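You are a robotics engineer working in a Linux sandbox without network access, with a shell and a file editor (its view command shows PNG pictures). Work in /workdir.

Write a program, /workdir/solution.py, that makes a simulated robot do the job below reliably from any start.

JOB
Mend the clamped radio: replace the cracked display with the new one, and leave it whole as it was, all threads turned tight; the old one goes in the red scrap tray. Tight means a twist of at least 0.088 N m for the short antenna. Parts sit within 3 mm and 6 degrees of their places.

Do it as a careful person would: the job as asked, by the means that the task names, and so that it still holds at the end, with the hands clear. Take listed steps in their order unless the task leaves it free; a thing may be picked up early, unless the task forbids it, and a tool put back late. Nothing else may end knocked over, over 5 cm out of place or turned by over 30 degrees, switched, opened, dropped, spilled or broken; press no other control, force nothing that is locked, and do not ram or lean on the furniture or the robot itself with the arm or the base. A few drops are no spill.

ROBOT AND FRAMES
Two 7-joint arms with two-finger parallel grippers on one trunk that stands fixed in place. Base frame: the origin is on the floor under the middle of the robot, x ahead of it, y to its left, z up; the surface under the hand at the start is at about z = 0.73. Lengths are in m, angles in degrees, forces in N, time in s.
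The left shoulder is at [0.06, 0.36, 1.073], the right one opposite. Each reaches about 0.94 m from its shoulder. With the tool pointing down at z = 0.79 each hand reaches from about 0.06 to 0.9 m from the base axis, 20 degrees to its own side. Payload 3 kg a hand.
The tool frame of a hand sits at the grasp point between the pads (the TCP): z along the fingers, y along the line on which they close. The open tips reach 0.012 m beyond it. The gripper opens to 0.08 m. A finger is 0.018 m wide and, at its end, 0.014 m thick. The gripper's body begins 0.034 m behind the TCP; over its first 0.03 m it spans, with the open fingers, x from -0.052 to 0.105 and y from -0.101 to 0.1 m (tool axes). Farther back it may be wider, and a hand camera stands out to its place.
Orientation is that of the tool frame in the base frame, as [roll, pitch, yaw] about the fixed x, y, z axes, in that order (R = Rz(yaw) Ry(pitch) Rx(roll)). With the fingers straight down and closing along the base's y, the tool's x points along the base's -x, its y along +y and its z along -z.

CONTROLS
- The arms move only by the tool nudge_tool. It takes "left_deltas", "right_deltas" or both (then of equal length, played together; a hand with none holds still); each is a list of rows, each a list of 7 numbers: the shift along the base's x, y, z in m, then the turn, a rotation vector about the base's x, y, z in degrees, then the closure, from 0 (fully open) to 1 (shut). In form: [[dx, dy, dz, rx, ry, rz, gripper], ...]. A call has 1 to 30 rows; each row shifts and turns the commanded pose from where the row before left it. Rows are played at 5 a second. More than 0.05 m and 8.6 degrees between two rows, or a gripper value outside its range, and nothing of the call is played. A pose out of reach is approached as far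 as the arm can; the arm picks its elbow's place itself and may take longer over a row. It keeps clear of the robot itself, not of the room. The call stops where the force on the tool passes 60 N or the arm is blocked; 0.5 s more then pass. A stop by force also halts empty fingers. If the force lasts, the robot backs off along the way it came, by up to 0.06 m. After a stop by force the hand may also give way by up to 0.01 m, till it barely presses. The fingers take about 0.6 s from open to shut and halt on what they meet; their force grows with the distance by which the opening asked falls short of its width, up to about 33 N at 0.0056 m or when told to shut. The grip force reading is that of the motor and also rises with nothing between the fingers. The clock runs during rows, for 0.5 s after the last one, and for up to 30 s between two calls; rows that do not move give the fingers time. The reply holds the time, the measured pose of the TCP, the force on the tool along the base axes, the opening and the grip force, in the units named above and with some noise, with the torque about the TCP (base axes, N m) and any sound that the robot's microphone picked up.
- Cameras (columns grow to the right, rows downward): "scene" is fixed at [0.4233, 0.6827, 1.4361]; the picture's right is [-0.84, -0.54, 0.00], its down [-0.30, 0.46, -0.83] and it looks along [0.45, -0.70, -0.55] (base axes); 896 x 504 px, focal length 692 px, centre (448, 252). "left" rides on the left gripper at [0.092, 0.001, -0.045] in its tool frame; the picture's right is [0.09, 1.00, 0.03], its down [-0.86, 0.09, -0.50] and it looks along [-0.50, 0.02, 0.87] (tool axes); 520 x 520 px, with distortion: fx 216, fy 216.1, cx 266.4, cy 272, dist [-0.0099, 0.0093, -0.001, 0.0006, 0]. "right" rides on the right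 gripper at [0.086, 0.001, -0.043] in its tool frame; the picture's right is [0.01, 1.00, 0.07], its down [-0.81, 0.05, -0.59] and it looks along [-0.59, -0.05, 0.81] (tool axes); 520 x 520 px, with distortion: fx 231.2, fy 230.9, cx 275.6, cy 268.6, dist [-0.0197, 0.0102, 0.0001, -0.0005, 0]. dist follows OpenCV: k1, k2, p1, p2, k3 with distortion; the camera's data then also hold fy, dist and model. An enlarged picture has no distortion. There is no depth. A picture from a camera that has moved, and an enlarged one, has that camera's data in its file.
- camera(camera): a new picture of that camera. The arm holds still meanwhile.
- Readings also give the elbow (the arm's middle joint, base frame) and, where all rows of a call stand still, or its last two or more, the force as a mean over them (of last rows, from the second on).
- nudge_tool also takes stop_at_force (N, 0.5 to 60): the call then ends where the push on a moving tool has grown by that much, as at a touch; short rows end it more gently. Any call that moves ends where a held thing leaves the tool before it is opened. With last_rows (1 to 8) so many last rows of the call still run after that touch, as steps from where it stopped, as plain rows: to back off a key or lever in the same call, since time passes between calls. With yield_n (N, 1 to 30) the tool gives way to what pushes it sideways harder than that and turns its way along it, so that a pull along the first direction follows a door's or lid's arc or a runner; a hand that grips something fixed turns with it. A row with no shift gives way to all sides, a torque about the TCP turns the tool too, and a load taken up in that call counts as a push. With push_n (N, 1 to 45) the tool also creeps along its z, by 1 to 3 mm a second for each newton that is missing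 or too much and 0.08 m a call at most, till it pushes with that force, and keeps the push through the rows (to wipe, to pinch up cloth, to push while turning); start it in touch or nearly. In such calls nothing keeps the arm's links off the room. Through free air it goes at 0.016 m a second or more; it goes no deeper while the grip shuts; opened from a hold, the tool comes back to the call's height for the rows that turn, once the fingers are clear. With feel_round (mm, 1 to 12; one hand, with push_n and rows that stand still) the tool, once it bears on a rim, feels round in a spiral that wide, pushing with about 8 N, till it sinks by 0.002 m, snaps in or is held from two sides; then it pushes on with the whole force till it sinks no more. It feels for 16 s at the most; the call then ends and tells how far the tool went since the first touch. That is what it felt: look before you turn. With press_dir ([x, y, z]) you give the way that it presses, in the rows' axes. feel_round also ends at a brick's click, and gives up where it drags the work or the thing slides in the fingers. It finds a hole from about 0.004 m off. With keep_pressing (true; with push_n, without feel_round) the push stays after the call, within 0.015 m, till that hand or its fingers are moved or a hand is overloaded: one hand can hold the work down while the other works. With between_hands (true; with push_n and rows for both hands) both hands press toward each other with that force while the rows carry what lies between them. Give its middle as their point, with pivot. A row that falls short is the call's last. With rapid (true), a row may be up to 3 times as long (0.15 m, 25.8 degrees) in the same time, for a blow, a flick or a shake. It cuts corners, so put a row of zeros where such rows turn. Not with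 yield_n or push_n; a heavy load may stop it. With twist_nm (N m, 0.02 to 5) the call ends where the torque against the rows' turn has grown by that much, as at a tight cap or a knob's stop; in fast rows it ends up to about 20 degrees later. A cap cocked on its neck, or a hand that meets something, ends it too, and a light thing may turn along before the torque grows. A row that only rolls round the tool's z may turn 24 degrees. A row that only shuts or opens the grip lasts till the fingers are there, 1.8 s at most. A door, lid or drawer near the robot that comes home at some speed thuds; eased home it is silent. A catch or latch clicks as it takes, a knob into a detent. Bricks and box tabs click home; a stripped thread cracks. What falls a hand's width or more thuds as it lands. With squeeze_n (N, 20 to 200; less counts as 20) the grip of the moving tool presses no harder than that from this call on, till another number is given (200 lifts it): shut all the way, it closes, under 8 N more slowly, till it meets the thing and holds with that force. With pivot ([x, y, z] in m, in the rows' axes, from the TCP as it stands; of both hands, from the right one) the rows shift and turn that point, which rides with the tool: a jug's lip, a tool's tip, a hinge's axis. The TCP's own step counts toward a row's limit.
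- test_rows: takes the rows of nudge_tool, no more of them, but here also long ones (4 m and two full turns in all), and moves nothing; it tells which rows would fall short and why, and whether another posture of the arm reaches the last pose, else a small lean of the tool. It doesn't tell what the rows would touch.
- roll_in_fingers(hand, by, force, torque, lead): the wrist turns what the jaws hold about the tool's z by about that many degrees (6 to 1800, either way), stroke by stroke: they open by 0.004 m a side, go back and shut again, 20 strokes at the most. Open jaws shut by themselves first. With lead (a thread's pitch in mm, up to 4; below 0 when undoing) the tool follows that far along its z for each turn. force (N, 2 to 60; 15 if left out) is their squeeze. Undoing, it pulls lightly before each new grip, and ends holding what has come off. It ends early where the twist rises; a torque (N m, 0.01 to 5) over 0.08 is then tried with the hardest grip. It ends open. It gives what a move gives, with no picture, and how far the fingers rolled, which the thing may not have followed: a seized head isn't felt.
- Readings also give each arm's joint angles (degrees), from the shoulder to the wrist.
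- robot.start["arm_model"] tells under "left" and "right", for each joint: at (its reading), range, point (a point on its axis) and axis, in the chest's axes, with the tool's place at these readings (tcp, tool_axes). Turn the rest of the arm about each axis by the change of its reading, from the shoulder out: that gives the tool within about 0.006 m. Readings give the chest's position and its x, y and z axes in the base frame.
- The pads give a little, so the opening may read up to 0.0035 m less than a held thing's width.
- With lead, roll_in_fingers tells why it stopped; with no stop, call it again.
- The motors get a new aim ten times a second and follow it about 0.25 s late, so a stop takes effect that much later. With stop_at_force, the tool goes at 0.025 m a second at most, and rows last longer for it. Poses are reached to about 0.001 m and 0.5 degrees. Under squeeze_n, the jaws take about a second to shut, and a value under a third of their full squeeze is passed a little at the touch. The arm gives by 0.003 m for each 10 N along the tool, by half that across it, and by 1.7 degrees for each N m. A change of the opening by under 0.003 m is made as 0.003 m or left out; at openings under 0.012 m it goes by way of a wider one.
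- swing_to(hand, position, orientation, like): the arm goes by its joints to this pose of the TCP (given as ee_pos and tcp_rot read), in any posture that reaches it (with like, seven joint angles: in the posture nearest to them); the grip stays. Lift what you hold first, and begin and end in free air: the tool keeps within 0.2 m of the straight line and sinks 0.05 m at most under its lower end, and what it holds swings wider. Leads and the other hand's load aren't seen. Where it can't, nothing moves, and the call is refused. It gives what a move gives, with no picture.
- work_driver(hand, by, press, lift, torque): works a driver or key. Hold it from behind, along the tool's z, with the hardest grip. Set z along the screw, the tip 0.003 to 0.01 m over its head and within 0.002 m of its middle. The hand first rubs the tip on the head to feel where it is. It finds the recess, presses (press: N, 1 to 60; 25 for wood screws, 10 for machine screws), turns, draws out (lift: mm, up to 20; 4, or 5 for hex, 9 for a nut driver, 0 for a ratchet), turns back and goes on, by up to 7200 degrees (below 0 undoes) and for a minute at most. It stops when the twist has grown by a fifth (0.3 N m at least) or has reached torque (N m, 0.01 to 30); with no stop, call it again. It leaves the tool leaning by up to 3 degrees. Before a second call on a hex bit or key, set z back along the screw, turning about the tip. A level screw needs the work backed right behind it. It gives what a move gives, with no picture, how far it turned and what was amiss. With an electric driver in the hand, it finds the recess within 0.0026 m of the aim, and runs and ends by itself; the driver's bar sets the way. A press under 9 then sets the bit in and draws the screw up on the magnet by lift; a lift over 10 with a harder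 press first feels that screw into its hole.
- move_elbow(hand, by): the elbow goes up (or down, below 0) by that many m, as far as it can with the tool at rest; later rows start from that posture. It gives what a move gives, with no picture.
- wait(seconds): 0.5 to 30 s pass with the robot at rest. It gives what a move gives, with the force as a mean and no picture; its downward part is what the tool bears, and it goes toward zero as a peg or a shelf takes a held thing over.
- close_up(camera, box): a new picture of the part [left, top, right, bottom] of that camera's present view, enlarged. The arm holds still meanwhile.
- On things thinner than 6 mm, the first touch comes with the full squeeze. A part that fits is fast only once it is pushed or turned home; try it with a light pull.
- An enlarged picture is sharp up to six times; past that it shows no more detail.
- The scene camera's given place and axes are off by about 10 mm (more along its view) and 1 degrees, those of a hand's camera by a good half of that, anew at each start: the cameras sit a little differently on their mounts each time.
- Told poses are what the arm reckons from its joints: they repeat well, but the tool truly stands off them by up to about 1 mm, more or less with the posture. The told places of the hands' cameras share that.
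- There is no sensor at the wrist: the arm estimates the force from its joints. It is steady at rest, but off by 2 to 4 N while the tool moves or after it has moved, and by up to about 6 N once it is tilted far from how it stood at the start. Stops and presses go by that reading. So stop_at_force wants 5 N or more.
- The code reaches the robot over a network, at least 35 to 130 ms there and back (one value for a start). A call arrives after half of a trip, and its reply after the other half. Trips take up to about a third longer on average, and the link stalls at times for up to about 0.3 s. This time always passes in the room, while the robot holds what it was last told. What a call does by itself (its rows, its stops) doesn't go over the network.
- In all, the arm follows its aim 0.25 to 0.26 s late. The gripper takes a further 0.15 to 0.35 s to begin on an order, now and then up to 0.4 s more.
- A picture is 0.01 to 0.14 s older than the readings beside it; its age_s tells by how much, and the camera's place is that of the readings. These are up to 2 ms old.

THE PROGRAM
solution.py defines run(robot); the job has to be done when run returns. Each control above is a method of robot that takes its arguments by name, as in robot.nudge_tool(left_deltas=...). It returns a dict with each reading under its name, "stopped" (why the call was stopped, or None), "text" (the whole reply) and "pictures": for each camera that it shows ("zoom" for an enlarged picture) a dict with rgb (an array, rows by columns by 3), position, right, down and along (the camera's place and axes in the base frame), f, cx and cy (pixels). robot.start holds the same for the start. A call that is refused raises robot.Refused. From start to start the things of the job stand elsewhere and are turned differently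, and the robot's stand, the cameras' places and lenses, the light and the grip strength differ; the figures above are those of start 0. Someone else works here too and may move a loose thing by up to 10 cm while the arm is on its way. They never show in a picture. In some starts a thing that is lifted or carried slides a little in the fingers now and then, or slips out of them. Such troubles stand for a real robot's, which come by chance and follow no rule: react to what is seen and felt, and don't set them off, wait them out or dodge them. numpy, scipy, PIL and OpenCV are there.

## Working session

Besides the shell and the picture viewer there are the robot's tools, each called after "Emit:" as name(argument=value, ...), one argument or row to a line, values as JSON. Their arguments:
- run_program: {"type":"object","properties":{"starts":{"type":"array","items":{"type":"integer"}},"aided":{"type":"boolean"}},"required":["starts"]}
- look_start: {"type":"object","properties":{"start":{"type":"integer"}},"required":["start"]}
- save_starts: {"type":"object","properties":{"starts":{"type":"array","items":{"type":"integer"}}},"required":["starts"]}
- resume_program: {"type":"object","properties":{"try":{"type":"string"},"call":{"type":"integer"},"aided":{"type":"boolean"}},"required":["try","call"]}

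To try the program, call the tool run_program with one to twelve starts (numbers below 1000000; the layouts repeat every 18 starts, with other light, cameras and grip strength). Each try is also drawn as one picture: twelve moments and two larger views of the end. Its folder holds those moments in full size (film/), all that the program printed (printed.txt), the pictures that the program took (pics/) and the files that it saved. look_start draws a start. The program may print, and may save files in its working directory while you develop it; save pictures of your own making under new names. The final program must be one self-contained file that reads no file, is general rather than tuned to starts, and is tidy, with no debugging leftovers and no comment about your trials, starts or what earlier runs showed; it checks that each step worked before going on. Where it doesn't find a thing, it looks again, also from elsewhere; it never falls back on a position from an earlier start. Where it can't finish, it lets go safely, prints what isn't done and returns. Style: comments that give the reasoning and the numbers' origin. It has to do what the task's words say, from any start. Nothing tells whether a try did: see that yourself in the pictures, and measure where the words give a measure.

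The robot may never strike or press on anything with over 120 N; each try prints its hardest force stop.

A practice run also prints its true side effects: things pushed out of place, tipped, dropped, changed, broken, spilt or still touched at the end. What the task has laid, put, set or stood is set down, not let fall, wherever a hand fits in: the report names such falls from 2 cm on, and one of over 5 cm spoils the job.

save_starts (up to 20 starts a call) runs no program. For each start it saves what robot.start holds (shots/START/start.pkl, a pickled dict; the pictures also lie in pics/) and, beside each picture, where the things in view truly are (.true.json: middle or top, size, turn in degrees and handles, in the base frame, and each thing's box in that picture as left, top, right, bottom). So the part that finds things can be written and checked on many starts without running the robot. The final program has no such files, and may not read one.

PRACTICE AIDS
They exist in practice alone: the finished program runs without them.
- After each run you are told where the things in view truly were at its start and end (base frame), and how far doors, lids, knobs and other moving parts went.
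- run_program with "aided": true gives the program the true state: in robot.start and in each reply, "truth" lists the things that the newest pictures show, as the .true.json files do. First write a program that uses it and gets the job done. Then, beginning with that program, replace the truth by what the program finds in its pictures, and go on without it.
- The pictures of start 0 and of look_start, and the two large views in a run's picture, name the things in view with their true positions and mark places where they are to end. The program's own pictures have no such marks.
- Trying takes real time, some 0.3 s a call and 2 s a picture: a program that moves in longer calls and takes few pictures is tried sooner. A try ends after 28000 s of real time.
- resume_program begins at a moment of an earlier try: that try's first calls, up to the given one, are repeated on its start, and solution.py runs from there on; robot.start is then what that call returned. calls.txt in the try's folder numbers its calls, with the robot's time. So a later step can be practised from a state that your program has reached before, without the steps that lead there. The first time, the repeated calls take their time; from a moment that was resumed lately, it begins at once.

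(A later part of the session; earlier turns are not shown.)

```bash
cd /workdir && cat src/f_bench.py
```

```text
# ---------------------------------------------------------------------------
# The things on the bench
# ---------------------------------------------------------------------------

def skin_of(shape):
    """Points all over a shape's solids, some 5 mm apart, for keeping clear of it."""
    patches = []
    for index, _ in shape.solids:
        corners = shape.points[index]
        for a, b, c in corners[ConvexHull(corners, qhull_options="QJ").simplices]:
            steps = np.linspace(0, 1, 2 + int(np.ptp([a, b, c], axis=0).max() / 0.006))
            u, v = grid(steps, steps).T
            patches.append((a + np.outer(u, b - a) + np.outer(v, c - a))[u + v < 1.001])
    skin = np.vstack(patches)
    return skin[np.unique(np.round(skin / 0.004), axis=0, return_index=True)[1]]


class Thing:
    """A shape at the pose T, which is None while it is held or lost."""

    def __init__(self, name, shape, T=None):
        self.name, self.shape, self.T = name, shape, T
        self.skin = skin_of(shape)
        self.felt = False  # whether T is known from setting it down, which is finer than sight

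    @property
    def points(self):
        return apply(self.T, self.shape.points)

    @property
    def middle(self):
        return apply(self.T, self.shape.middle)

    def covers(self, points, margin=0):
        """Which points lie over or under the thing, by more than the margin."""
        if self.T is None:
            return np.zeros(points.shape[:-1], bool)
        sides = ConvexHull(self.points[:, :2]).equations
        return (points[..., :2] @ sides[:, :2].T + sides[:, 2] < -margin).all(-1)

    def bottom(self, T):
        """The height of its lowest point, were it at T."""
        return apply(T, self.shape.points)[:, 2].min()

    def resting(self, T, z):
        """T, raised or lowered until the thing rests at the height z."""
        return shifted(T, (z - self.bottom(T)) * Z)

    def squared(self, T, normal):
        """T, turned about the thing's middle until its nearest face lies flat on a plane."""
        axis = max([*T[:3, :3].T, *-T[:3, :3].T], key=lambda axis: axis @ normal)
        middle = apply(T, self.shape.middle)
        turn = unit(np.cross(axis, normal)) * np.degrees(np.arccos(min(1, axis @ normal)))
        return pose(middle, turn) @ shifted(T, -middle)

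    def settled(self, T, z):
        """How it comes to lie if it is let go at T, on a ground at the height z."""
        return self.resting(self.squared(T, Z), z)

    def turns(self, rough):
        """The ways in which it can rest, centred over the origin."""
        return [pose(turn=yaw * Z) for yaw in range(0, 180, 10)]


class Part(Thing):
    """A part of the radio.

    home is its pose there, grip the tool's pose on it for fitting, squeeze the force to hold it
    with, and parking the point in the radio's frame near which it is to wait.
    """

    def __init__(self, name, shape, home, grip, squeeze, parking):
        super().__init__(name, shape, home)
        self.home, self.grip, self.squeeze, self.parking = home, grip, squeeze, parking
        self.round = abs(shape.size[0] - shape.size[1]) < 0.001
        # How well its edges can fit, since its size is known to 1 or 2 %.
        self.fine = max(0.001, shape.size.max() / 70)
        self.done = False  # whether it has been put where it is to end

    def turns(self, rough, propped=False):
        """Roughly, a part looks the same from both ends. Propped, it has one edge 1 to 3 cm up."""
        faces = [0 * Y, 90 * Y, 90 * X, -90 * Y, -90 * X, 180 * X]
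        rests = [pose(turn=face) for face in faces[:2 if self.round else 3 if rough else 6]]
        if propped:
            rests = [pose(turn=np.degrees(np.arcsin(rise / length)) * axis) @ T for T in rests
                     for axis, length in zip((Y, X), abs(apply(T, self.shape.size)))
                     for rise in span(0.03, 0.01) if 0 < abs(rise) < 0.8 * length]
        yaws = range(0, 180 if rough else 360, 12)
        turns = [pose(turn=yaw * Z) @ T for T in rests for yaw in yaws
                 if not (self.round and yaw and T[2, 2] == 1)]
        return [self.resting(shifted(T, -apply(T, self.shape.middle)), 0) for T in turns]

    def lookalikes(self, T):
        """The other ways round in which it would take up the same room as at T, to 8 mm."""
        size, middle = self.shape.size, self.shape.middle
        turns = ([180 * X, 90 * X, -90 * X, 90 * Y, -90 * Y] if self.round
                 else Rotation.create_group("O").as_rotvec(degrees=True))
        return [self.resting(T @ pose(middle, turn) @ pose(-middle), self.bottom(T))
                for turn in turns
                if turn.any() and abs(abs(apply(pose(turn=turn), size)) - size).max() < 0.008]

    def judge(self, views, T, lean=0):
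        """Fit it to close views; returns the support, the pose and the vote of its marks."""
        _, T, _ = refine(views, self.shape, T, (0.002, 0.002, lean / 2500, lean, lean, 5),
                         self.fine * np.array([3, 2, 1.5]))
        # The views disagree by up to 2 mm, which each is allowed to make up for.
        fits = [refine([view], self.shape, T, (0.001, 0.001, 0, 0, 0, 1),
                       self.fine * np.array([3, 1.5, 1])) for view in views]
        # Scraps of outline and few views make for chance matches.
        shown = [sample(view.usable, view.project(apply(T, self.skin))).mean() for view in views]
        support = np.dot([support for support, *_ in fits], shown) / (sum(shown) + 0.3)
        vote = sum(evidence(view, self.shape, A) for view, (_, A, _) in zip(views, fits))
        return support, T, vote

    def way_round(self, views, T, lean=0, margin=0):
        """Judge T and its lookalikes, which have to win by the margin.

        Returns the winner's support and pose, and whether it is a lookalike.
        """
        ways = [self.judge(views, A, lean) for A in (T, *self.lookalikes(T))]
        log("  ways", np.array([s for s, *_ in ways]).round(2), np.array([e for *_, e in ways]).round(1))  # DEV
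        weight = 0.75 * (1 + len(views))  # the vote is a sum over the views, the support a mean
        return best((weight * support + vote - margin * (n > 0), support, A, n > 0)
                    for n, (support, A, vote) in enumerate(ways))[1:]

    def on_radio(self):
        """Whether it sits at its place, or is caught over it, if askew."""
        if self.T is None:
            return False
        x, y, z = (self.T - self.home)[:3, 3]
        return np.hypot(x, y) < 0.015 and z > -0.01 and self.T[2, 2] > 0.8

    def fitting_grips(self, step):
        """Its grip for fitting; on a round part, one every so many degrees."""
        yaws = range(0, 360, step) if self.round else [0]
        return np.array([pose(turn=yaw * Z) @ self.grip for yaw in yaws])

    def held(self, grip):
        """Its pose in the tool frame, once the pads have squared and centred it."""
        hold = self.squared(inv(grip), Y)
        return shifted(hold, -apply(hold, self.shape.middle) * Y)

    def width(self, grip):
        return np.ptp(apply(inv(grip), self.shape.points)[:, 1])

    def opening(self, grip):
        """A gap that leaves 8 mm on each side of it."""
        return min(0.08, self.width(grip) + 0.016)


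class Bench:
    """Knows where things are, and takes the hands there without touching anything."""

    # Place, yaw and tilt of the left hand for views of the table from all sides it can reach.
    STATIONS = [((0.45, 0.25), -15, 0), ((0.72, 0.25), -70, 0), ((0.66, 0.03), -20, -10),
                ((0.5, 0), 0, 0), ((0.47, -0.22), 20, 0)]

    def __init__(self, robot):
        self.hands = self.right, self.left = Hand(robot, "right"), Hand(robot, "left")
        self.things = []
        self.radio = None  # the pose of its frame, on the table
        self.level = None  # the table's height
        self.table = None
        self.fixtures = np.zeros((0, 3))  # points on the things that have no part in the job
        self.chassis = None
        self.tours = 0
        self.failures = []  # tool poses at which something went wrong
        self.tray = self.add(Thing("scrap tray", tray_shape()))
        # The tray is hollow, and a fit lies in the middle of its walls: keep their two faces.
        walls = self.tray.skin[abs(self.tray.skin[:, :2]).max(1) > 0.0425]
        self.tray.skin = np.vstack([walls * (s, s, 1) for s in (0.96, 1.04)])

    def add(self, thing):
        self.things.append(thing)
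        return thing

    def known(self, *but):
        """Points on all the things whose places are known."""
        return np.vstack([apply(thing.T, thing.skin) for thing in self.things
                          if thing.T is not None and thing not in but])

    def placed_parts(self):
        return [t for t in self.things if isinstance(t, Part) and t.T is not None]

    def distance_to_known(self, points):
        return cKDTree(self.known()[:, :2]).query(points[:, :2])[0]

    def in_tray(self, points):
        return self.tray.covers(points, 0.003)

    def ground(self, points):
        """The points, dropped onto the table, the tray's floor, the clamp or the radio."""
        points = np.array(points, float)
        points[:, 2] = self.level + TRAY_FLOOR * self.in_tray(points)
        for thing in self.things:
            if thing.name in ("chassis", "housing") and thing.T is not None and thing.T[2, 2] > 0.9:
                local = apply(inv(thing.T), points)[:, :2]
                for index, colour in thing.shape.solids:
                    low, high = thing.shape.points[index].min(0), thing.shape.points[index].max(0)
                    if colour:  # the clamp's plate and the housing are broad enough to lie on
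                        over = ((low[:2] < local) & (local < high[:2])).all(1)
                        points[over, 2] = thing.T[2, 3] + high[2]
        return points

    def obstacles(self, *but):
        """A search tree of the points to keep clear of."""
        points = np.vstack([self.table.clutter, self.known(*but)])
        return cKDTree(points, balanced_tree=False, compact_nodes=False)

    # -- Getting about

    def engage(self, hand):
        """One hand works at a time, while the other rests at its side."""
        for other in self.hands:
            if other is not hand and apart(other.T, other.rest)[0] > 0.02:
                self.travel(other, other.rest)
        if hand and hand.mount is None:
            self.travel(hand, hand.rest)
            hand.calibrate()

    def route(self, hand, T, load, cramped):
        """Poses from over the hand to over T, no higher than leaves room.

        A load keeps low over the open table, so that it has not far to fall.
        """
        ends = np.array([hand.aim, T])
        way = np.array(hand.way([at_height(end, 0) for end in ends], 0.018, 7))  # 9 cm a second
        if hand.load:
            hanging = (way[:, 2, :3] @ load.T).min(1, initial=0)
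            lowest = np.maximum(ends[:, 2, 3].min(), self.level + 0.015 - hanging)
        else:
            lowest = np.clip(hand.rest[2, 3], *sorted(ends[:, 2, 3]))
        heights = way[:, 2, 3]
        heights[:] = lowest
        low = heights < HIGH
        while low.any():
            low[low] = cramped(way[low])
            heights[low] += 0.01
            low &= heights < HIGH
        raised = np.nonzero(ndimage.binary_dilation(heights > lowest))[0]
        if not hand.load:  # an empty hand goes straight across, at full speed
            way = np.array([at_height(end, heights.max()) for end in ends])
        elif len(raised):
            heights[raised[0]:raised[-1] + 1] = heights.max()
        way[[0, -1], 2, 3] = np.maximum(way[[0, -1], 2, 3], ends[:, 2, 3])
        # A joint at its end throws the tool off its way, which only does no harm high up.
        if not hand.reaches(way[::len(way) // 12 + 1]):
            way[:, 2, 3] = np.maximum(way[:, 2, 3], hand.rest[2, 3])
            log("route raised")  # DEV
        if hand.load: log("route", " ".join(f"{h * 100:.0f}" for h in heights - self.level))  # DEV
        return way

    def travel(self, hand, T):
        """Go up, across and down to T; with under 2 cm of room the hand feels its way down."""
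        load = apply(hand.hold, hand.load.skin) if hand.load else np.zeros((0, 3))
        obstacles = self.table and self.obstacles()

        def cramped(poses):
            if self.table is None:  # until there is a map, the hands keep over everything
                return False
            return hand.room(poses, hand.gap, obstacles, self.level, load) < 0.02

        way = self.route(hand, T, load, cramped)
        hand.move(way[0], *way)  # a move cuts a corner that is given only once
        hand.untwist()
        down = np.array(hand.way([way[-1], T], 0.012, 8))
        tight = down[cramped(down)]
        if len(tight):
            hand.go_to_height(min(tight[0][2, 3] + 0.012, way[-1][2, 3]))
            if hand.lower(T[2, 3], step=0.005):
                self.failures.append(T)
                log("blocked", hand.T[2, 3] - T[2, 3], hand.force, hand.room(hand.T[None], hand.gap, obstacles, self.level), hand.q)  # DEV
                raise Mishap(f"something is in the way of the {hand.side} hand")
        if way[-1][2, 3] > T[2, 3]:
            hand.move(T)

    def tour(self):
        """Stop the left hand at each station; each tour sees things from a little elsewhere."""
        self.engage(self.left)
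        aside = 0.02 * (self.tours // 2 % 3) * np.array([-1, 1, 0])
        if self.table:
            aside[1] += np.clip(self.radio[1, 3], 0, 0.16)
        self.tours += 1
        for place, yaw, tilt in self.STATIONS[::1 if self.tours % 2 else -1]:
            self.travel(self.left, tool_pose(aside + (*place, HIGH), yaw, tilt))
            self.left.open(0.08)
            yield self.left

    def circle(self, radio, z, points, margin):
        """Enlarged views of some points from three sides, with the left hand over the radio."""
        views = []
        for yaw in heading(radio[:3, 0]) + np.array([40, -35, -100]):
            T = tool_pose((*radio[:2, 3], z), yaw) @ pose(0.05 * X)
            if views:
                self.left.move(T)
            else:
                self.travel(self.left, T)
            self.left.open(0.08)
            views.append(self.left.zoom(points, margin))
        return views

    def survey(self):
        """Whole views from all the stations."""
        return keep("survey", [hand.look() for hand in self.tour()])  # DEV
        return [hand.look() for hand in self.tour()]

    # -- Finding things

    def find_radio(self):
        """Find the radio, which faces the robot; returns its scale and the survey's views."""
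        stretches = 0.04 * np.array([(1, 1, 0), (0, 0, 1)])  # sizes differ by some percent
        turns = [pose(turn=yaw * Z) for yaw in (-30, 0, 30)]
        places = grid(np.arange(0.35, 0.95, 0.015), span(0.42, 0.015), TABLE + span(0.1, 0.02))
        for _ in range(3):
            shape, views = radio_shape(), self.survey()
            support, T, scale = best(
                refine(views, shape, narrow(views, shape, T, 0.02, level=False),
                       (0.005, 0.005, 0.005, 0, 0, 5), (0.005, 0.003, 0.002), stretches)
                for T in search(views, shape, turns, places, 0.011, count=5, spacing=0.03))
            log("radio", round(support, 2), T[:3, 3], scale)  # DEV
            if support < 0.4:
                continue
            shape = shape.scaled(scale)
            top = apply(T, shape.size[2] * Z)
            close = self.circle(T, top[2] + 0.04, [top - 0.11 * Z], 0.075)
            support, self.radio, rest = refine(close, shape, T, (0.003, 0.003, 0.003, 0, 0, 2),
                                               (0.003, 0.0015, 0.001), stretches)
            log("radio", round(support, 2), self.radio[:3, 3], round(heading(self.radio[:3, 0]), 1), scale * rest)  # DEV
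            if support > 0.35:
                self.level = self.radio[2, 3]
                return scale * rest, views
        raise Failed("the radio was not found")

    def find_leaflet(self, views):
        """Find the leaflet, which is too tall and too plain for the table's map."""
        shape = leaflet_shape()
        turns = [pose(turn=(heading(self.radio[:3, 0]) + yaw) * Z) for yaw in span(30, 6)]
        # Its lower edge has bare table in front of it and none behind.
        places = self.table.cells[::2, ::2][self.table.top[::2, ::2]]
        strips = box((-25, 10, 50), span(200, 20), [0])
        weights = np.where(strips[:, 0] < 0, 1, -1)
        scores = np.array([self.table.is_bare(places[:, None] + apply(T, strips)) @ weights
                           for T in turns])
        likely = places[scores.max(0) > 0.7 * scores.max()]
        T, = search(views, shape, turns, likely, 0.012)
        T = narrow(views, shape, T, 0.015)
        # Its top is white on a white wall: where that does not show, it keeps its proportions.
        support, T, scale = best(
            refine(views, shape, T, (0.01, 0.01, 0, 0, 0, 5), (0.02, 0.01, 0.005, 0.004), stretches)
            for stretches in (0.1 * np.eye(3), 0.1 * np.ones((1, 3))))
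        log("leaflet", round(support, 2), T[:3, 3], scale)  # DEV
        if support > 0.35:  # else it stays in the table's map, as an unknown thing
            self.add(Thing("leaflet", shape.scaled(scale), T))

    def on_fixture(self, points):
        return cKDTree(self.fixtures[:, :2]).query(points[..., :2])[0] < 0.009

    def doubt(self, points):
        """What to take off the score of a find where something else stands."""
        others = [part.covers(points) for part in self.placed_parts() if not part.on_radio()]
        return 0.25 * np.any([self.on_fixture(points), *others], axis=0)

    def identify(self, part, views, guess, manner):
        """How well, and in which pose, close views show the part near a guess.

        It may rest "flat" on the ground, "perched" on something low or "propped" against it.
        """
        around = part.fine * grid(span(24, 3), span(24, 3), [0])
        near = self.ground(apply(guess, part.shape.middle) + around)
        odd, count, spacing = manner != "flat", 5, 0
        lean = 5 * odd
        if manner == "perched":
            near, count, spacing = np.vstack([near + up * Z for up in (0, 0.01, 0.02)]), 8, 0.008
        elif manner == "propped":
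            near[:, 2] = near[:, 2].min()
        starts = search(views, part.shape, part.turns(odd, manner == "propped"), near,
                        2 * part.fine, count, spacing, -self.doubt(near))
        support, T, _ = best(part.judge(views, narrow(views, part.shape, T, 0.004), lean)
                             for T in starts)
        if support > 0.3:
            support, T, _ = part.way_round(views, T, lean)
        middle = apply(T, part.shape.middle)
        log("  candidate", part.name, round(support, 2), self.doubt(middle), len(views), middle, T[:3, 2], round(heading(T[:3, 1]) - 90))  # DEV
        # With more freedom, anything fits a little better.
        return support - self.doubt(middle) - 0.06 * odd, T

    def guesses(self, thing, views, near, count):
        """Poses at which whole views suggest the thing.

        First come those that match best, cover the table, stand apart
        from the edges of known things and lie near a point.
        """
        places = self.table.suspects()
        places = places[self.distance_to_known(places) > 0.006]
        covered = ~self.table.is_bare(places) & ~self.in_tray(places)
        bonus = (0.25 * covered - self.doubt(places)
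                 + 15 * np.minimum(self.distance_to_known(places), 0.022)
                 - 0.6 * np.linalg.norm((places - near)[:, :2], axis=1))
        turns = thing.turns(rough=True)
        return search(views, thing.shape, turns, places, 0.004, count, 0.025, bonus)

    def locate(self, thing, near, views=None):
        """Search the whole table for a thing, and bring the map of the table up to date.

        Each further round looks from elsewhere, at more guesses, and allows for more being hidden.
        """
        thing.T, thing.felt = None, False
        for count, enough in ((5, 0.5), (8, 0.45), (12, 0.35)):
            views = views or self.survey()
            self.table = Table(views, (*self.radio[:2, 3], self.level))
            for part in self.placed_parts():  # a falling part may have knocked others away
                if self.table.is_bare(apply(part.T, part.skin)).mean() > 0.8:
                    log("gone", part.name)  # DEV
                    part.T = None
            guesses, scale = self.guesses(thing, views, near, count), 1
            if isinstance(thing, Part):
                # Whole views don't show a part on the radio or its clamp: look right below, too.
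                guesses.append(pose(self.ground([near])[0] + 0.01 * Z - thing.shape.middle))
                support, T = self.decide(thing, near, guesses, self.inspect(thing, guesses))
            else:
                support, T, scale = best(
                    refine(views, thing.shape, T, (0.005, 0.005, 0, 0, 0, 8),
                           (0.012, 0.008, 0.004, 0.004), 0.1 * np.eye(3)[:2]) for T in guesses)
                log("tray size", scale * thing.shape.size)  # DEV
            log("locate", thing.name, round(support, 2), T[:3, 3])  # DEV
            if support > enough:
                thing.T, thing.shape, thing.skin = T, thing.shape.scaled(scale), thing.skin * scale
            self.strike_known()
            if thing.T is not None:
                return
            views = None
        raise Failed(f"the {thing.name} was not found")

    def strike_known(self):
        """Take the known things out of the map's clutter, where shadows make them 2 cm wider."""
        clutter = self.table.clutter[~self.in_tray(self.table.clutter)]
        fringe = np.where(self.on_fixture(clutter), 0.015, 0.025)
        self.table.clutter = clutter[self.distance_to_known(clutter) > fringe]

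    def inspect(self, part, guesses):
        """Parts are too small for whole views: enlarge each guess from each station in sight."""
        close, known = [[] for _ in guesses], cKDTree(self.known())
        for hand in self.tour():
            for T, views in zip(guesses, close):
                point = apply(T, part.shape.middle)
                sight = np.linspace(point, (hand.T @ hand.eye)[:3, 3], 80)[7:]
                if hand.sees(point) and known.query(sight)[0].min() > 0.009:
                    views.append(hand.zoom([point], 0.7 * part.shape.size.max() + 0.02))
        keep("inspect", (part.name, part.shape.points, guesses, close, self.level))  # DEV
        return close

    def decide(self, part, near, guesses, close):
        """The best find; of two good ones, as the two displays give, the nearer one."""
        found = [(0, guesses[0])]
        for manner in ("flat", "perched", "propped"):
            if best(found)[0] < 0.55:
                found += [self.identify(part, views, T, manner)
                          for T, views in zip(guesses, close) if len(views) > 1]
        return best((min(support, 0.6) - 0.2 * np.linalg.norm(T[:2, 3] - near[:2]), support, T)
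                    for support, T in found)[1:]

    def find_on_seat(self, part):
        """Tell whether a part sits at its place in the radio, or is caught over it."""
        self.engage(self.left)
        z = self.level + 0.32  # over a housing that stands on the shafts
        self.left.go_to_height(z)
        rises = grid([0], [0], np.arange(0, self.clear_height(part), 0.0015))
        points = apply(part.home, part.shape.points)
        views = self.circle(self.radio, z, np.vstack([points, points + rises[-1]]), 0.01)
        keep("seat", (part.name, part.shape.points, part.home, rises, views))  # DEV
        T, = search(views, part.shape, [part.home], rises, 0.0015)
        support, T, _ = refine(views, part.shape, T, (0.002, 0.002, 0.002, 2, 2, 0),
                               (0.003, 0.0015, 0.001))
        log("seat", part.name, round(support, 2), (T - part.home)[:3, 3] * 1000)  # DEV
        if support <= 0.45:
            return False
        # Sight is good to 3 mm; it takes twice that to doubt a part that was felt to go home.
        caught = T[2, 3] - part.home[2, 3] > (0.006 if part.done else 0.003)
        part.T = at_height(part.home, T[2, 3]) if caught else part.home
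        return True

    def clear_height(self, part):
        """How far over its place a part's foot is 5 mm clear of the shafts' ends."""
        return self.chassis.points[:, 2].max() + 0.005 - part.home[2, 3]

    def recheck(self, hand, thing):
        """Look once more from close by: the thing is lost unless it is about where expected."""
        view = hand.zoom(thing.points, 0.012)
        if hand.load:
            view.hide(apply(hand.T @ hand.hold, hand.load.shape.points))
        keep("still", (thing.name, thing.shape.points, thing.T, view))  # DEV
        small = isinstance(thing, Part)
        spin = 0 if small and thing.round and thing.T[2, 2] ** 2 > 0.5 else 3
        shifts = grid(span(0.008, 0.002), span(0.008, 0.002), [0])
        moved, = search([view], thing.shape, [thing.T], shifts, 0.002)
        support, T = confirm(view, thing.shape, (thing.T, moved), (0.002, 0.002, 0, 0, 0, spin),
                             (0.003, 0.0015, 0.001) if small else (0.01, 0.008))
        log("still", thing.name, round(support, 2), (T - thing.T)[:3, 3] * 1000, round(apart(T, thing.T)[1], 1))  # DEV
        distance, angle = apart(T, thing.T)
        if support < (0.38 if distance < 0.01 else 0.55):
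            raise Lost(thing, hand)
        if small:
            _, other, flipped = thing.way_round([view], T, margin=0.5)  # a plain mark's vote
            if flipped:
                thing.T = other
                raise Mishap(f"the {thing.name} lies another way round")
        if not thing.felt or distance > 0.003 or angle > 3:  # more than one view can be off
            thing.T = T
```

Emit:
run_program(
  starts=[131,132,133,134,135,136,137,138,139,140,141,142],
)

```text
start 131: the program ran to its end; ended at 837 s after 477 calls; force stops 0; side effects: none; picture: runs/041_start131/film.png
truly, at the start (base frame, m): new display middle [0.728, -0.049, 0.742], turned -177.0 degrees; radio housing middle [0.712, 0.068, 0.811], turned -105.0 degrees; channel knob middle [0.718, 0.064, 0.877], turned -105.0 degrees; volume knob middle [0.713, 0.046, 0.876], turned -105.0 degrees; short antenna middle [0.724, 0.086, 0.907], turned -105.0 degrees; cracked display middle [0.705, 0.07, 0.839], turned -105.0 degrees; red scrap tray top [0.812, -0.031, 0.728], turned -81.0 degrees
truly, at the end (base frame, m): new display middle [0.705, 0.069, 0.839], turned -105.0 degrees; radio housing middle [0.712, 0.069, 0.811], turned -105.0 degrees; channel knob middle [0.718, 0.064, 0.877], turned 141.0 degrees; volume knob middle [0.713, 0.046, 0.876], turned -104.0 degrees; short antenna middle [0.724, 0.086, 0.907], turned 101.0 degrees; cracked display middle [0.795, -0.016, 0.746], turned -90.0 degrees; red scrap tray top [0.811, -0.031, 0.728], turned -81.0 degrees; battery pocket middle [0.489, -0.547, 0.756], turned -105.0 degrees; battery pocket middle [0.57, -0.567, 0.756], turned -117.0 degrees; tube cap middle [0.633, 0.5, 0.734],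 turned 93.0 degrees; charger cover middle [0.751, -0.611, 0.778], turned -111.0 degrees; bottle cap middle [0.724, 0.525, 0.736], turned 115.0 degrees; brush cap middle [0.751, 0.416, 0.744], turned 35.0 degrees; circuit card middle [0.662, -0.831, 0.763], turned -105.0 degrees; dusting brush middle [0.83, 0.534, 0.764], turned -135.0 degrees
The radio is mended.

start 132: the program ran to its end; ended at 822 s after 453 calls; force stops 0; side effects: none; picture: runs/041_start132/film.png
truly, at the start (base frame, m): 
truly, at the end (base frame, m): new display middle [0.557, 0.053, 0.839], turned -91.0 degrees; radio housing middle [0.564, 0.054, 0.809], turned -90.0 degrees; channel knob middle [0.571, 0.052, 0.879], turned -92.0 degrees; volume knob middle [0.57, 0.034, 0.877], turned -91.0 degrees; short antenna middle [0.571, 0.073, 0.911], turned 77.0 degrees; cracked display middle [0.469, -0.015, 0.74], turned -45.0 degrees; red scrap tray top [0.467, -0.016, 0.721], turned -180.0 degrees; dusting brush middle [0.508, 0.49, 0.754], turned -78.0 degrees; battery pocket middle [0.538, -0.574, 0.75], turned -34.0 degrees; bottle cap middle [0.386, 0.517, 0.728], turned 106.0 degrees; brush cap middle [0.46, 0.456, 0.735], turned 136.0 degrees; battery pocket middle [0.61, -0.598, 0.75], turned -96.0 degrees; cleaning caddy middle [0.501, 0.675, 0.729], turned -84.0 degrees; swab tube middle [0.613, 0.453, 0.749], turned -51.0 degrees; tube cap middle [0.392, 0.369, 0.726], turned 67.0 degrees; cleaner bottle middle [0.689, 0.475, 0.758], turned -91.0 degrees
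The radio is mended.

start 133: the program ran to its end; ended at 746 s after 395 calls; force stops 0; side effects: none; picture: runs/041_start133/film.png
truly, at the start (base frame, m): new display middle [0.624, -0.07, 0.712], turned 46.0 degrees; radio housing middle [0.599, 0.111, 0.786], turned -96.0 degrees; channel knob middle [0.605, 0.108, 0.857], turned -96.0 degrees; volume knob middle [0.604, 0.09, 0.856], turned -96.0 degrees; short antenna middle [0.607, 0.13, 0.89], turned -96.0 degrees; cracked display middle [0.592, 0.111, 0.816], turned -96.0 degrees; red scrap tray top [0.483, -0.071, 0.696], turned 98.0 degrees; air blower middle [0.719, 0.448, 0.744], turned -151.0 degrees; brush cap middle [0.576, 0.473, 0.712], turned 138.0 degrees; antenna holder middle [0.774, 0.329, 0.704], turned -95.0 degrees
truly, at the end (base frame, m): new display middle [0.592, 0.112, 0.816], turned -95.0 degrees; radio housing middle [0.599, 0.111, 0.786], turned -96.0 degrees; channel knob middle [0.605, 0.108, 0.857], turned -56.0 degrees; volume knob middle [0.604, 0.09, 0.856], turned -95.0 degrees; short antenna middle [0.607, 0.13, 0.89], turned -167.0 degrees; cracked display middle [0.485, -0.071, 0.716], turned -120.0 degrees; red scrap tray top [0.483, -0.071, 0.696], turned 98.0 degrees; battery pocket middle [0.444, -0.538, 0.762], turned -40.0 degrees; battery pocket middle [0.536, -0.485, 0.762], turned -77.0 degrees; bottle cap middle [0.472, 0.582, 0.704], turned 60.0 degrees; tube cap middle [0.445, 0.473, 0.702], turned 73.0 degrees; brush cap middle [0.576, 0.473, 0.712], turned 138.0 degrees; dusting brush middle [0.629, 0.622, 0.732], turned -146.0 degrees; swab tube middle [0.652, 0.53, 0.727], turned -141.0 degrees; charger cover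 middle [0.724, -0.576, 0.783], turned -109.0 degrees; cleaner bottle middle [0.722, 0.597, 0.736], turned -145.0 degrees
The radio is mended.

start 134: the program ran to its end; ended at 781 s after 441 calls; force stops 0; side effects: none; picture: runs/041_start134/film.png
truly, at the start (base frame, m): new display middle [0.824, -0.046, 0.71], turned -46.0 degrees; radio housing middle [0.603, 0.111, 0.78], turned -86.0 degrees; channel knob middle [0.61, 0.109, 0.846], turned -86.0 degrees; volume knob middle [0.611, 0.091, 0.844], turned -86.0 degrees; short antenna middle [0.609, 0.131, 0.876], turned -86.0 degrees; cracked display middle [0.596, 0.11, 0.808], turned -86.0 degrees; red scrap tray top [0.507, -0.059, 0.696], turned -117.0 degrees; swab tube middle [0.545, 0.444, 0.725], turned -86.0 degrees; dusting brush middle [0.589, 0.502, 0.73], turned -74.0 degrees; air blower middle [0.708, 0.475, 0.741], turned -36.0 degrees; scrap tray middle [0.507, -0.059, 0.703], turned -117.0 degrees; brush cap middle [0.483, 0.47, 0.711], turned 144.0 degrees; antenna holder middle [0.755, 0.395, 0.703], turned -140.0 degrees; cleaner bottle middle [0.658, 0.563, 0.734], turned -132.0 degrees; tube cap middle [0.37, 0.44, 0.701], turned 75.0 degrees; battery pocket middle [0.609, -0.425, 0.75], turned -120.0 degrees
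truly, at the end (base frame, m): new display middle [0.597, 0.111, 0.808], turned -86.0 degrees; radio housing middle [0.603, 0.111, 0.78], turned -86.0 degrees; channel knob middle [0.61, 0.109, 0.846], turned -86.0 degrees; volume knob middle [0.611, 0.091, 0.844], turned -86.0 degrees; short antenna middle [0.609, 0.131, 0.876], turned 73.0 degrees; cracked display middle [0.509, -0.058, 0.714], turned 105.0 degrees; red scrap tray top [0.508, -0.06, 0.696], turned -117.0 degrees; brush cap middle [0.483, 0.47, 0.711], turned 144.0 degrees; bottle cap middle [0.386, 0.503, 0.704], turned 117.0 degrees; dusting brush middle [0.589, 0.502, 0.73], turned -74.0 degrees; cleaning caddy middle [0.473, 0.639, 0.704], turned -83.0 degrees; swab tube middle [0.545, 0.444, 0.725], turned -86.0 degrees; battery pocket middle [0.609, -0.425, 0.75], turned -120.0 degrees; tube cap middle [0.37, 0.44, 0.701], turned 75.0 degrees; cleaner bottle middle [0.658, 0.563, 0.734], turned -132.0 degrees; battery pocket middle [0.703, -0.482, 0.75], turned -109.0 degrees
The radio is mended.

start 135: the program ran to its end; ended at 766 s after 465 calls; force stops 0; side effects: none; picture: runs/041_start135/film.png
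truly, at the start (base frame, m): new display middle [0.744, -0.113, 0.755], turned 58.0 degrees; radio housing middle [0.691, 0.044, 0.823], turned -80.0 degrees; channel knob middle [0.698, 0.043, 0.889], turned -80.0 degrees; volume knob middle [0.702, 0.025, 0.888], turned -80.0 degrees; short antenna middle [0.694, 0.065, 0.919], turned -80.0 degrees; cracked display middle [0.684, 0.042, 0.851], turned -80.0 degrees; red scrap tray top [0.817, 0.011, 0.741], turned -119.0 degrees; swab tube middle [0.662, 0.373, 0.774], turned -131.0 degrees; brush cap middle [0.501, 0.407, 0.758], turned 46.0 degrees; dusting brush middle [0.534, 0.476, 0.779], turned -114.0 degrees; air blower middle [0.756, 0.353, 0.792], turned -76.0 degrees
truly, at the end (base frame, m): new display middle [0.685, 0.042, 0.851], turned -80.0 degrees; radio housing middle [0.691, 0.044, 0.823], turned -79.0 degrees; channel knob middle [0.698, 0.043, 0.889], turned -49.0 degrees; volume knob middle [0.702, 0.025, 0.888], turned 166.0 degrees; short antenna middle [0.694, 0.065, 0.919], turned -81.0 degrees; cracked display middle [0.815, 0.036, 0.759], turned -134.0 degrees; red scrap tray top [0.821, 0.015, 0.741], turned -120.0 degrees; dusting brush middle [0.534, 0.476, 0.779], turned -114.0 degrees; bottle cap middle [0.413, 0.465, 0.75], turned 61.0 degrees; cleaning caddy middle [0.493, 0.633, 0.75], turned -81.0 degrees; brush cap middle [0.501, 0.407, 0.758], turned 46.0 degrees; tube cap middle [0.408, 0.392, 0.747], turned 101.0 degrees; cleaner bottle middle [0.668, 0.501, 0.784], turned -89.0 degrees; swab tube middle [0.662, 0.373, 0.774], turned -131.0 degrees; battery pocket middle [0.794, -0.626, 0.757], turned -35.0 degrees; air blower middle [0.756, 0.353, 0.792], turned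 -76.0 degrees
The radio is mended.

start 136: the program ran to its end; ended at 772 s after 444 calls; force stops 0; side effects: none; picture: runs/041_start136/film.png
truly, at the start (base frame, m): new display middle [0.69, 0.045, 0.712], turned 107.0 degrees; radio housing middle [0.614, 0.153, 0.782], turned -79.0 degrees; channel knob middle [0.62, 0.152, 0.848], turned -79.0 degrees; volume knob middle [0.624, 0.134, 0.847], turned -79.0 degrees; short antenna middle [0.616, 0.174, 0.879], turned -79.0 degrees; cracked display middle [0.606, 0.151, 0.81], turned -79.0 degrees; red scrap tray top [0.62, -0.059, 0.697], turned -76.0 degrees; swab tube middle [0.521, 0.463, 0.728], turned -107.0 degrees; air blower middle [0.624, 0.497, 0.746], turned -65.0 degrees; brush cap middle [0.444, 0.478, 0.713], turned 99.0 degrees; dusting brush middle [0.532, 0.592, 0.734], turned -69.0 degrees; antenna holder middle [0.744, 0.443, 0.704], turned 110.0 degrees; tube cap middle [0.346, 0.509, 0.703], turned 155.0 degrees
truly, at the end (base frame, m): new display middle [0.606, 0.152, 0.81], turned -79.0 degrees; radio housing middle [0.613, 0.153, 0.782], turned -79.0 degrees; channel knob middle [0.62, 0.152, 0.848], turned -75.0 degrees; volume knob middle [0.624, 0.134, 0.847], turned -79.0 degrees; short antenna middle [0.616, 0.174, 0.879], turned 166.0 degrees; cracked display middle [0.623, -0.058, 0.716], turned -120.0 degrees; red scrap tray top [0.622, -0.059, 0.697], turned -76.0 degrees; dusting brush middle [0.532, 0.592, 0.734], turned -69.0 degrees; brush cap middle [0.444, 0.478, 0.713], turned 99.0 degrees; swab tube middle [0.521, 0.463, 0.728], turned -107.0 degrees; cleaner bottle middle [0.604, 0.625, 0.738], turned -124.0 degrees;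 air blower middle [0.624, 0.497, 0.746], turned -65.0 degrees; battery pocket middle [0.695, -0.453, 0.761], turned -71.0 degrees; cleaning caddy middle [0.45, 0.778, 0.706], turned -85.0 degrees; battery pocket middle [0.777, -0.501, 0.761], turned -56.0 degrees; antenna holder middle [0.744, 0.443, 0.704], turned 110.0 degrees
The radio is mended.

start 137: the program ran to its end; ended at 629 s after 328 calls; force stops 0; side effects: none; picture: runs/041_start137/film.png
truly, at the start (base frame, m): new display middle [0.573, -0.166, 0.71], turned -69.0 degrees; radio housing middle [0.581, 0.016, 0.787], turned -84.0 degrees; channel knob middle [0.588, 0.015, 0.86], turned -84.0 degrees; volume knob middle [0.59, -0.004, 0.859], turned -84.0 degrees; short antenna middle [0.586, 0.037, 0.894], turned -84.0 degrees; cracked display middle [0.574, 0.016, 0.818], turned -84.0 degrees; red scrap tray top [0.698, -0.069, 0.693], turned -176.0 degrees; swab tube middle [0.541, 0.325, 0.724], turned -111.0 degrees
truly, at the end (base frame, m): new display middle [0.574, 0.015, 0.818], turned -84.0 degrees; radio housing middle [0.581, 0.015, 0.787], turned -84.0 degrees; channel knob middle [0.588, 0.015, 0.86], turned -84.0 degrees; volume knob middle [0.59, -0.004, 0.859], turned -85.0 degrees; short antenna middle [0.586, 0.037, 0.894], turned -140.0 degrees; cracked display middle [0.7, -0.072, 0.714], turned -150.0 degrees; red scrap tray top [0.698, -0.069, 0.693], turned -176.0 degrees; battery pocket middle [0.558, -0.621, 0.749], turned -85.0 degrees; dusting brush middle [0.499, 0.433, 0.729], turned -34.0 degrees; cleaning caddy middle [0.446, 0.645, 0.702], turned -84.0 degrees; battery pocket middle [0.653, -0.547, 0.749], turned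 -85.0 degrees; air blower middle [0.608, 0.435, 0.742], turned -36.0 degrees; cleaner bottle middle [0.655, 0.482, 0.734], turned -32.0 degrees; swab tube middle [0.541, 0.325, 0.724], turned -111.0 degrees; tube cap middle [0.409, 0.308, 0.699], turned 109.0 degrees; duster middle [0.713, 0.669, 0.706], its own corners [[0.634, 0.613, 0.69], [0.627, 0.698, 0.707], [0.8, 0.693, 0.69], [0.755, 0.566, 0.69]], 28% lying open
The radio is mended.

start 138: the program ran to its end; ended at 675 s after 344 calls; force stops 0; side effects: none; picture: runs/041_start138/film.png
truly, at the start (base frame, m): new display middle [0.615, 0.037, 0.705], turned 120.0 degrees; radio housing middle [0.751, 0.077, 0.776], turned -79.0 degrees; channel knob middle [0.759, 0.076, 0.844], turned -79.0 degrees; volume knob middle [0.762, 0.057, 0.842], turned -79.0 degrees; short antenna middle [0.754, 0.099, 0.875], turned -79.0 degrees; cracked display middle [0.744, 0.076, 0.805], turned -79.0 degrees; red scrap tray top [0.679, -0.081, 0.69], turned 81.0 degrees; tube cap middle [0.54, 0.354, 0.696], turned 91.0 degrees
truly, at the end (base frame, m): new display middle [0.744, 0.076, 0.805], turned -78.0 degrees; radio housing middle [0.751, 0.077, 0.776], turned -79.0 degrees; channel knob middle [0.759, 0.076, 0.844], turned -79.0 degrees; volume knob middle [0.762, 0.057, 0.842], turned -79.0 degrees; short antenna middle [0.754, 0.099, 0.875], turned 139.0 degrees; cracked display middle [0.679, -0.081, 0.709], turned -135.0 degrees; red scrap tray top [0.679, -0.081, 0.69], turned 81.0 degrees; bottle cap middle [0.521, 0.447, 0.698], turned 88.0 degrees; cleaning caddy middle [0.561, 0.629, 0.699], turned -82.0 degrees; brush cap middle [0.643, 0.458, 0.706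], turned 47.0 degrees; dusting brush middle [0.696, 0.488, 0.727], turned -64.0 degrees; tube cap middle [0.54, 0.354, 0.696], turned 91.0 degrees; swab tube middle [0.688, 0.38, 0.721], turned -43.0 degrees; cleaner bottle middle [0.766, 0.533, 0.731], turned -84.0 degrees
The radio is mended.

start 139: the program ran to its end; ended at 613 s after 319 calls; force stops 0; side effects: none; picture: runs/041_start139/film.png
truly, at the start (base frame, m): 
truly, at the end (base frame, m): new display middle [0.594, 0.048, 0.793], turned -95.0 degrees; radio housing middle [0.601, 0.048, 0.765], turned -95.0 degrees; channel knob middle [0.607, 0.045, 0.831], turned -121.0 degrees; volume knob middle [0.606, 0.027, 0.83], turned -95.0 degrees; short antenna middle [0.609, 0.066, 0.862], turned -168.0 degrees; cracked display middle [0.706, 0.011, 0.699], turned 104.0 degrees; red scrap tray top [0.706, 0.009, 0.68], turned 68.0 degrees; battery pocket middle [0.456, -0.512, 0.745], turned -125.0 degrees; battery pocket middle [0.58, -0.491, 0.745], turned -70.0 degrees; dusting brush middle [0.561, 0.453, 0.713], turned -109.0 degrees; bottle cap middle [0.507, 0.455, 0.688], turned 92.0 degrees; tube cap middle [0.436, 0.422, 0.685], turned 38.0 degrees; cleaning caddy middle [0.606, 0.605, 0.688], turned -94.0 degrees; brush cap middle [0.504, 0.366, 0.694], turned 50.0 degrees; charger cover middle [0.752, -0.589, 0.766], turned -57.0 degrees; swab tube middle [0.67, 0.421, 0.708], turned -141.0 degrees
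The radio is mended.

start 140: the program ran to its end; ended at 681 s after 351 calls; force stops 0; side effects: none; picture: runs/041_start140/film.png
truly, at the start (base frame, m): new display middle [0.518, 0.131, 0.745], turned 100.0 degrees; radio housing middle [0.683, 0.19, 0.816], turned -81.0 degrees; channel knob middle [0.689, 0.189, 0.884], turned -81.0 degrees; volume knob middle [0.692, 0.17, 0.882], turned -81.0 degrees; short antenna middle [0.686, 0.21, 0.915], turned -81.0 degrees; cracked display middle [0.675, 0.188, 0.845], turned -81.0 degrees; red scrap tray top [0.593, -0.013, 0.73], turned -64.0 degrees; scrap tray middle [0.593, -0.013, 0.737], turned -64.0 degrees; swab tube middle [0.604, 0.489, 0.76], turned -65.0 degrees; tube cap middle [0.436, 0.543, 0.736], turned 133.0 degrees
truly, at the end (base frame, m): new display middle [0.676, 0.189, 0.845], turned -81.0 degrees; radio housing middle [0.682, 0.19, 0.816], turned -80.0 degrees; channel knob middle [0.689, 0.189, 0.884], turned -81.0 degrees; volume knob middle [0.692, 0.17, 0.882], turned -81.0 degrees; short antenna middle [0.686, 0.21, 0.915], turned 74.0 degrees; cracked display middle [0.595, -0.011, 0.749], turned 150.0 degrees; red scrap tray top [0.593, -0.013, 0.73], turned -64.0 degrees; brush cap middle [0.566, 0.581, 0.745], turned 137.0 degrees; dusting brush middle [0.596, 0.651, 0.765], turned -45.0 degrees; swab tube middle [0.604, 0.489, 0.76], turned -65.0 degrees; cleaner bottle middle [0.674, 0.639, 0.769], turned -102.0 degrees; antenna holder middle [0.733, 0.44, 0.737], turned -91.0 degrees; battery pocket middle [0.755, -0.447, 0.748], turned -101.0 degrees; air blower middle [0.791, 0.531, 0.777], turned -91.0 degrees
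The radio is mended.

start 141: the program ran to its end; ended at 638 s after 328 calls; force stops 0; side effects: none; picture: runs/041_start141/film.png
truly, at the start (base frame, m): new display middle [0.695, 0.033, 0.749], turned 153.0 degrees; radio housing middle [0.648, -0.088, 0.822], turned -103.0 degrees; channel knob middle [0.654, -0.091, 0.891], turned -103.0 degrees; volume knob middle [0.65, -0.109, 0.889], turned -103.0 degrees; short antenna middle [0.659, -0.07, 0.923], turned -103.0 degrees; cracked display middle [0.642, -0.086, 0.851], turned -103.0 degrees; red scrap tray top [0.556, -0.252, 0.734], turned 92.0 degrees; brush cap middle [0.673, 0.227, 0.748], turned 118.0 degrees; dusting brush middle [0.716, 0.308, 0.767], turned -136.0 degrees; air blower middle [0.816, 0.195, 0.778], turned -114.0 degrees; swab tube middle [0.785, 0.262, 0.762], turned -106.0 degrees; tube cap middle [0.594, 0.299, 0.739], turned 102.0 degrees; antenna holder middle [0.789, 0.13, 0.742], turned -88.0 degrees; bottle cap middle [0.576, 0.369, 0.741], turned 41.0 degrees
truly, at the end (base frame, m): new display middle [0.641, -0.087, 0.851], turned -103.0 degrees; radio housing middle [0.649, -0.088, 0.822], turned -103.0 degrees; channel knob middle [0.654, -0.091, 0.891], turned -103.0 degrees; volume knob middle [0.65, -0.109, 0.889], turned -103.0 degrees; short antenna middle [0.659, -0.07, 0.923], turned -165.0 degrees; cracked display middle [0.556, -0.253, 0.753], turned 135.0 degrees; red scrap tray top [0.556, -0.252, 0.734], turned 92.0 degrees; battery pocket middle [0.431, -0.673, 0.747], turned -55.0 degrees; battery pocket middle [0.577, -0.645, 0.747], turned -118.0 degrees; bottle cap middle [0.576, 0.369, 0.741], turned 41.0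 degrees; charger cover middle [0.695, -0.733, 0.769], turned -125.0 degrees; tube cap middle [0.594, 0.299, 0.739], turned 102.0 degrees; cleaning caddy middle [0.74, 0.507, 0.742], turned -105.0 degrees; scrap tray middle [0.556, -0.252, 0.741], turned 92.0 degrees; dusting brush middle [0.716, 0.308, 0.767], turned -136.0 degrees
The radio is mended.

start 142: the program ran to its end; ended at 799 s after 443 calls; force stops 0; side effects: none; picture: runs/041_start142/film.png
truly, at the start (base frame, m): new display middle [0.746, -0.036, 0.726], turned -175.0 degrees; radio housing middle [0.633, 0.082, 0.802], turned -82.0 degrees; channel knob middle [0.64, 0.081, 0.874], turned -82.0 degrees; volume knob middle [0.643, 0.063, 0.873], turned -82.0 degrees; short antenna middle [0.637, 0.103, 0.907], turned -82.0 degrees; cracked display middle [0.626, 0.081, 0.833], turned -82.0 degrees; red scrap tray top [0.611, -0.077, 0.71], turned -143.0 degrees; brush cap middle [0.536, 0.436, 0.726], turned 137.0 degrees; swab tube middle [0.61, 0.424, 0.741], turned -122.0 degrees; tube cap middle [0.403, 0.477, 0.716], turned 148.0 degrees; bottle cap middle [0.447, 0.554, 0.718], turned 107.0 degrees
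truly, at the end (base frame, m): new display middle [0.625, 0.082, 0.833], turned -82.0 degrees; radio housing middle [0.634, 0.082, 0.802], turned -82.0 degrees; channel knob middle [0.64, 0.081, 0.874], turned -82.0 degrees; volume knob middle [0.643, 0.063, 0.873], turned -82.0 degrees; short antenna middle [0.637, 0.103, 0.907], turned -102.0 degrees; cracked display middle [0.616, -0.076, 0.73], turned -121.0 degrees; red scrap tray top [0.611, -0.077, 0.71], turned -143.0 degrees; bottle cap middle [0.447, 0.554, 0.718], turned 107.0 degrees; dusting brush middle [0.579, 0.553, 0.746], turned -141.0 degrees; tube cap middle [0.403, 0.477, 0.716], turned 148.0 degrees; brush cap middle [0.536, 0.436, 0.726], turned 137.0 degrees; battery pocket middle [0.638, -0.496, 0.759], turned -96.0 degrees; cleaner bottle middle [0.65, 0.569, 0.75], turned -106.0 degrees; cleaning caddy middle [0.481, 0.713, 0.719], turned -85.0 degrees; swab tube middle [0.61, 0.424, 0.741], turned -122.0 degrees; battery pocket middle [0.721, -0.551, 0.759], turned -95.0 degrees
The radio is mended.
```

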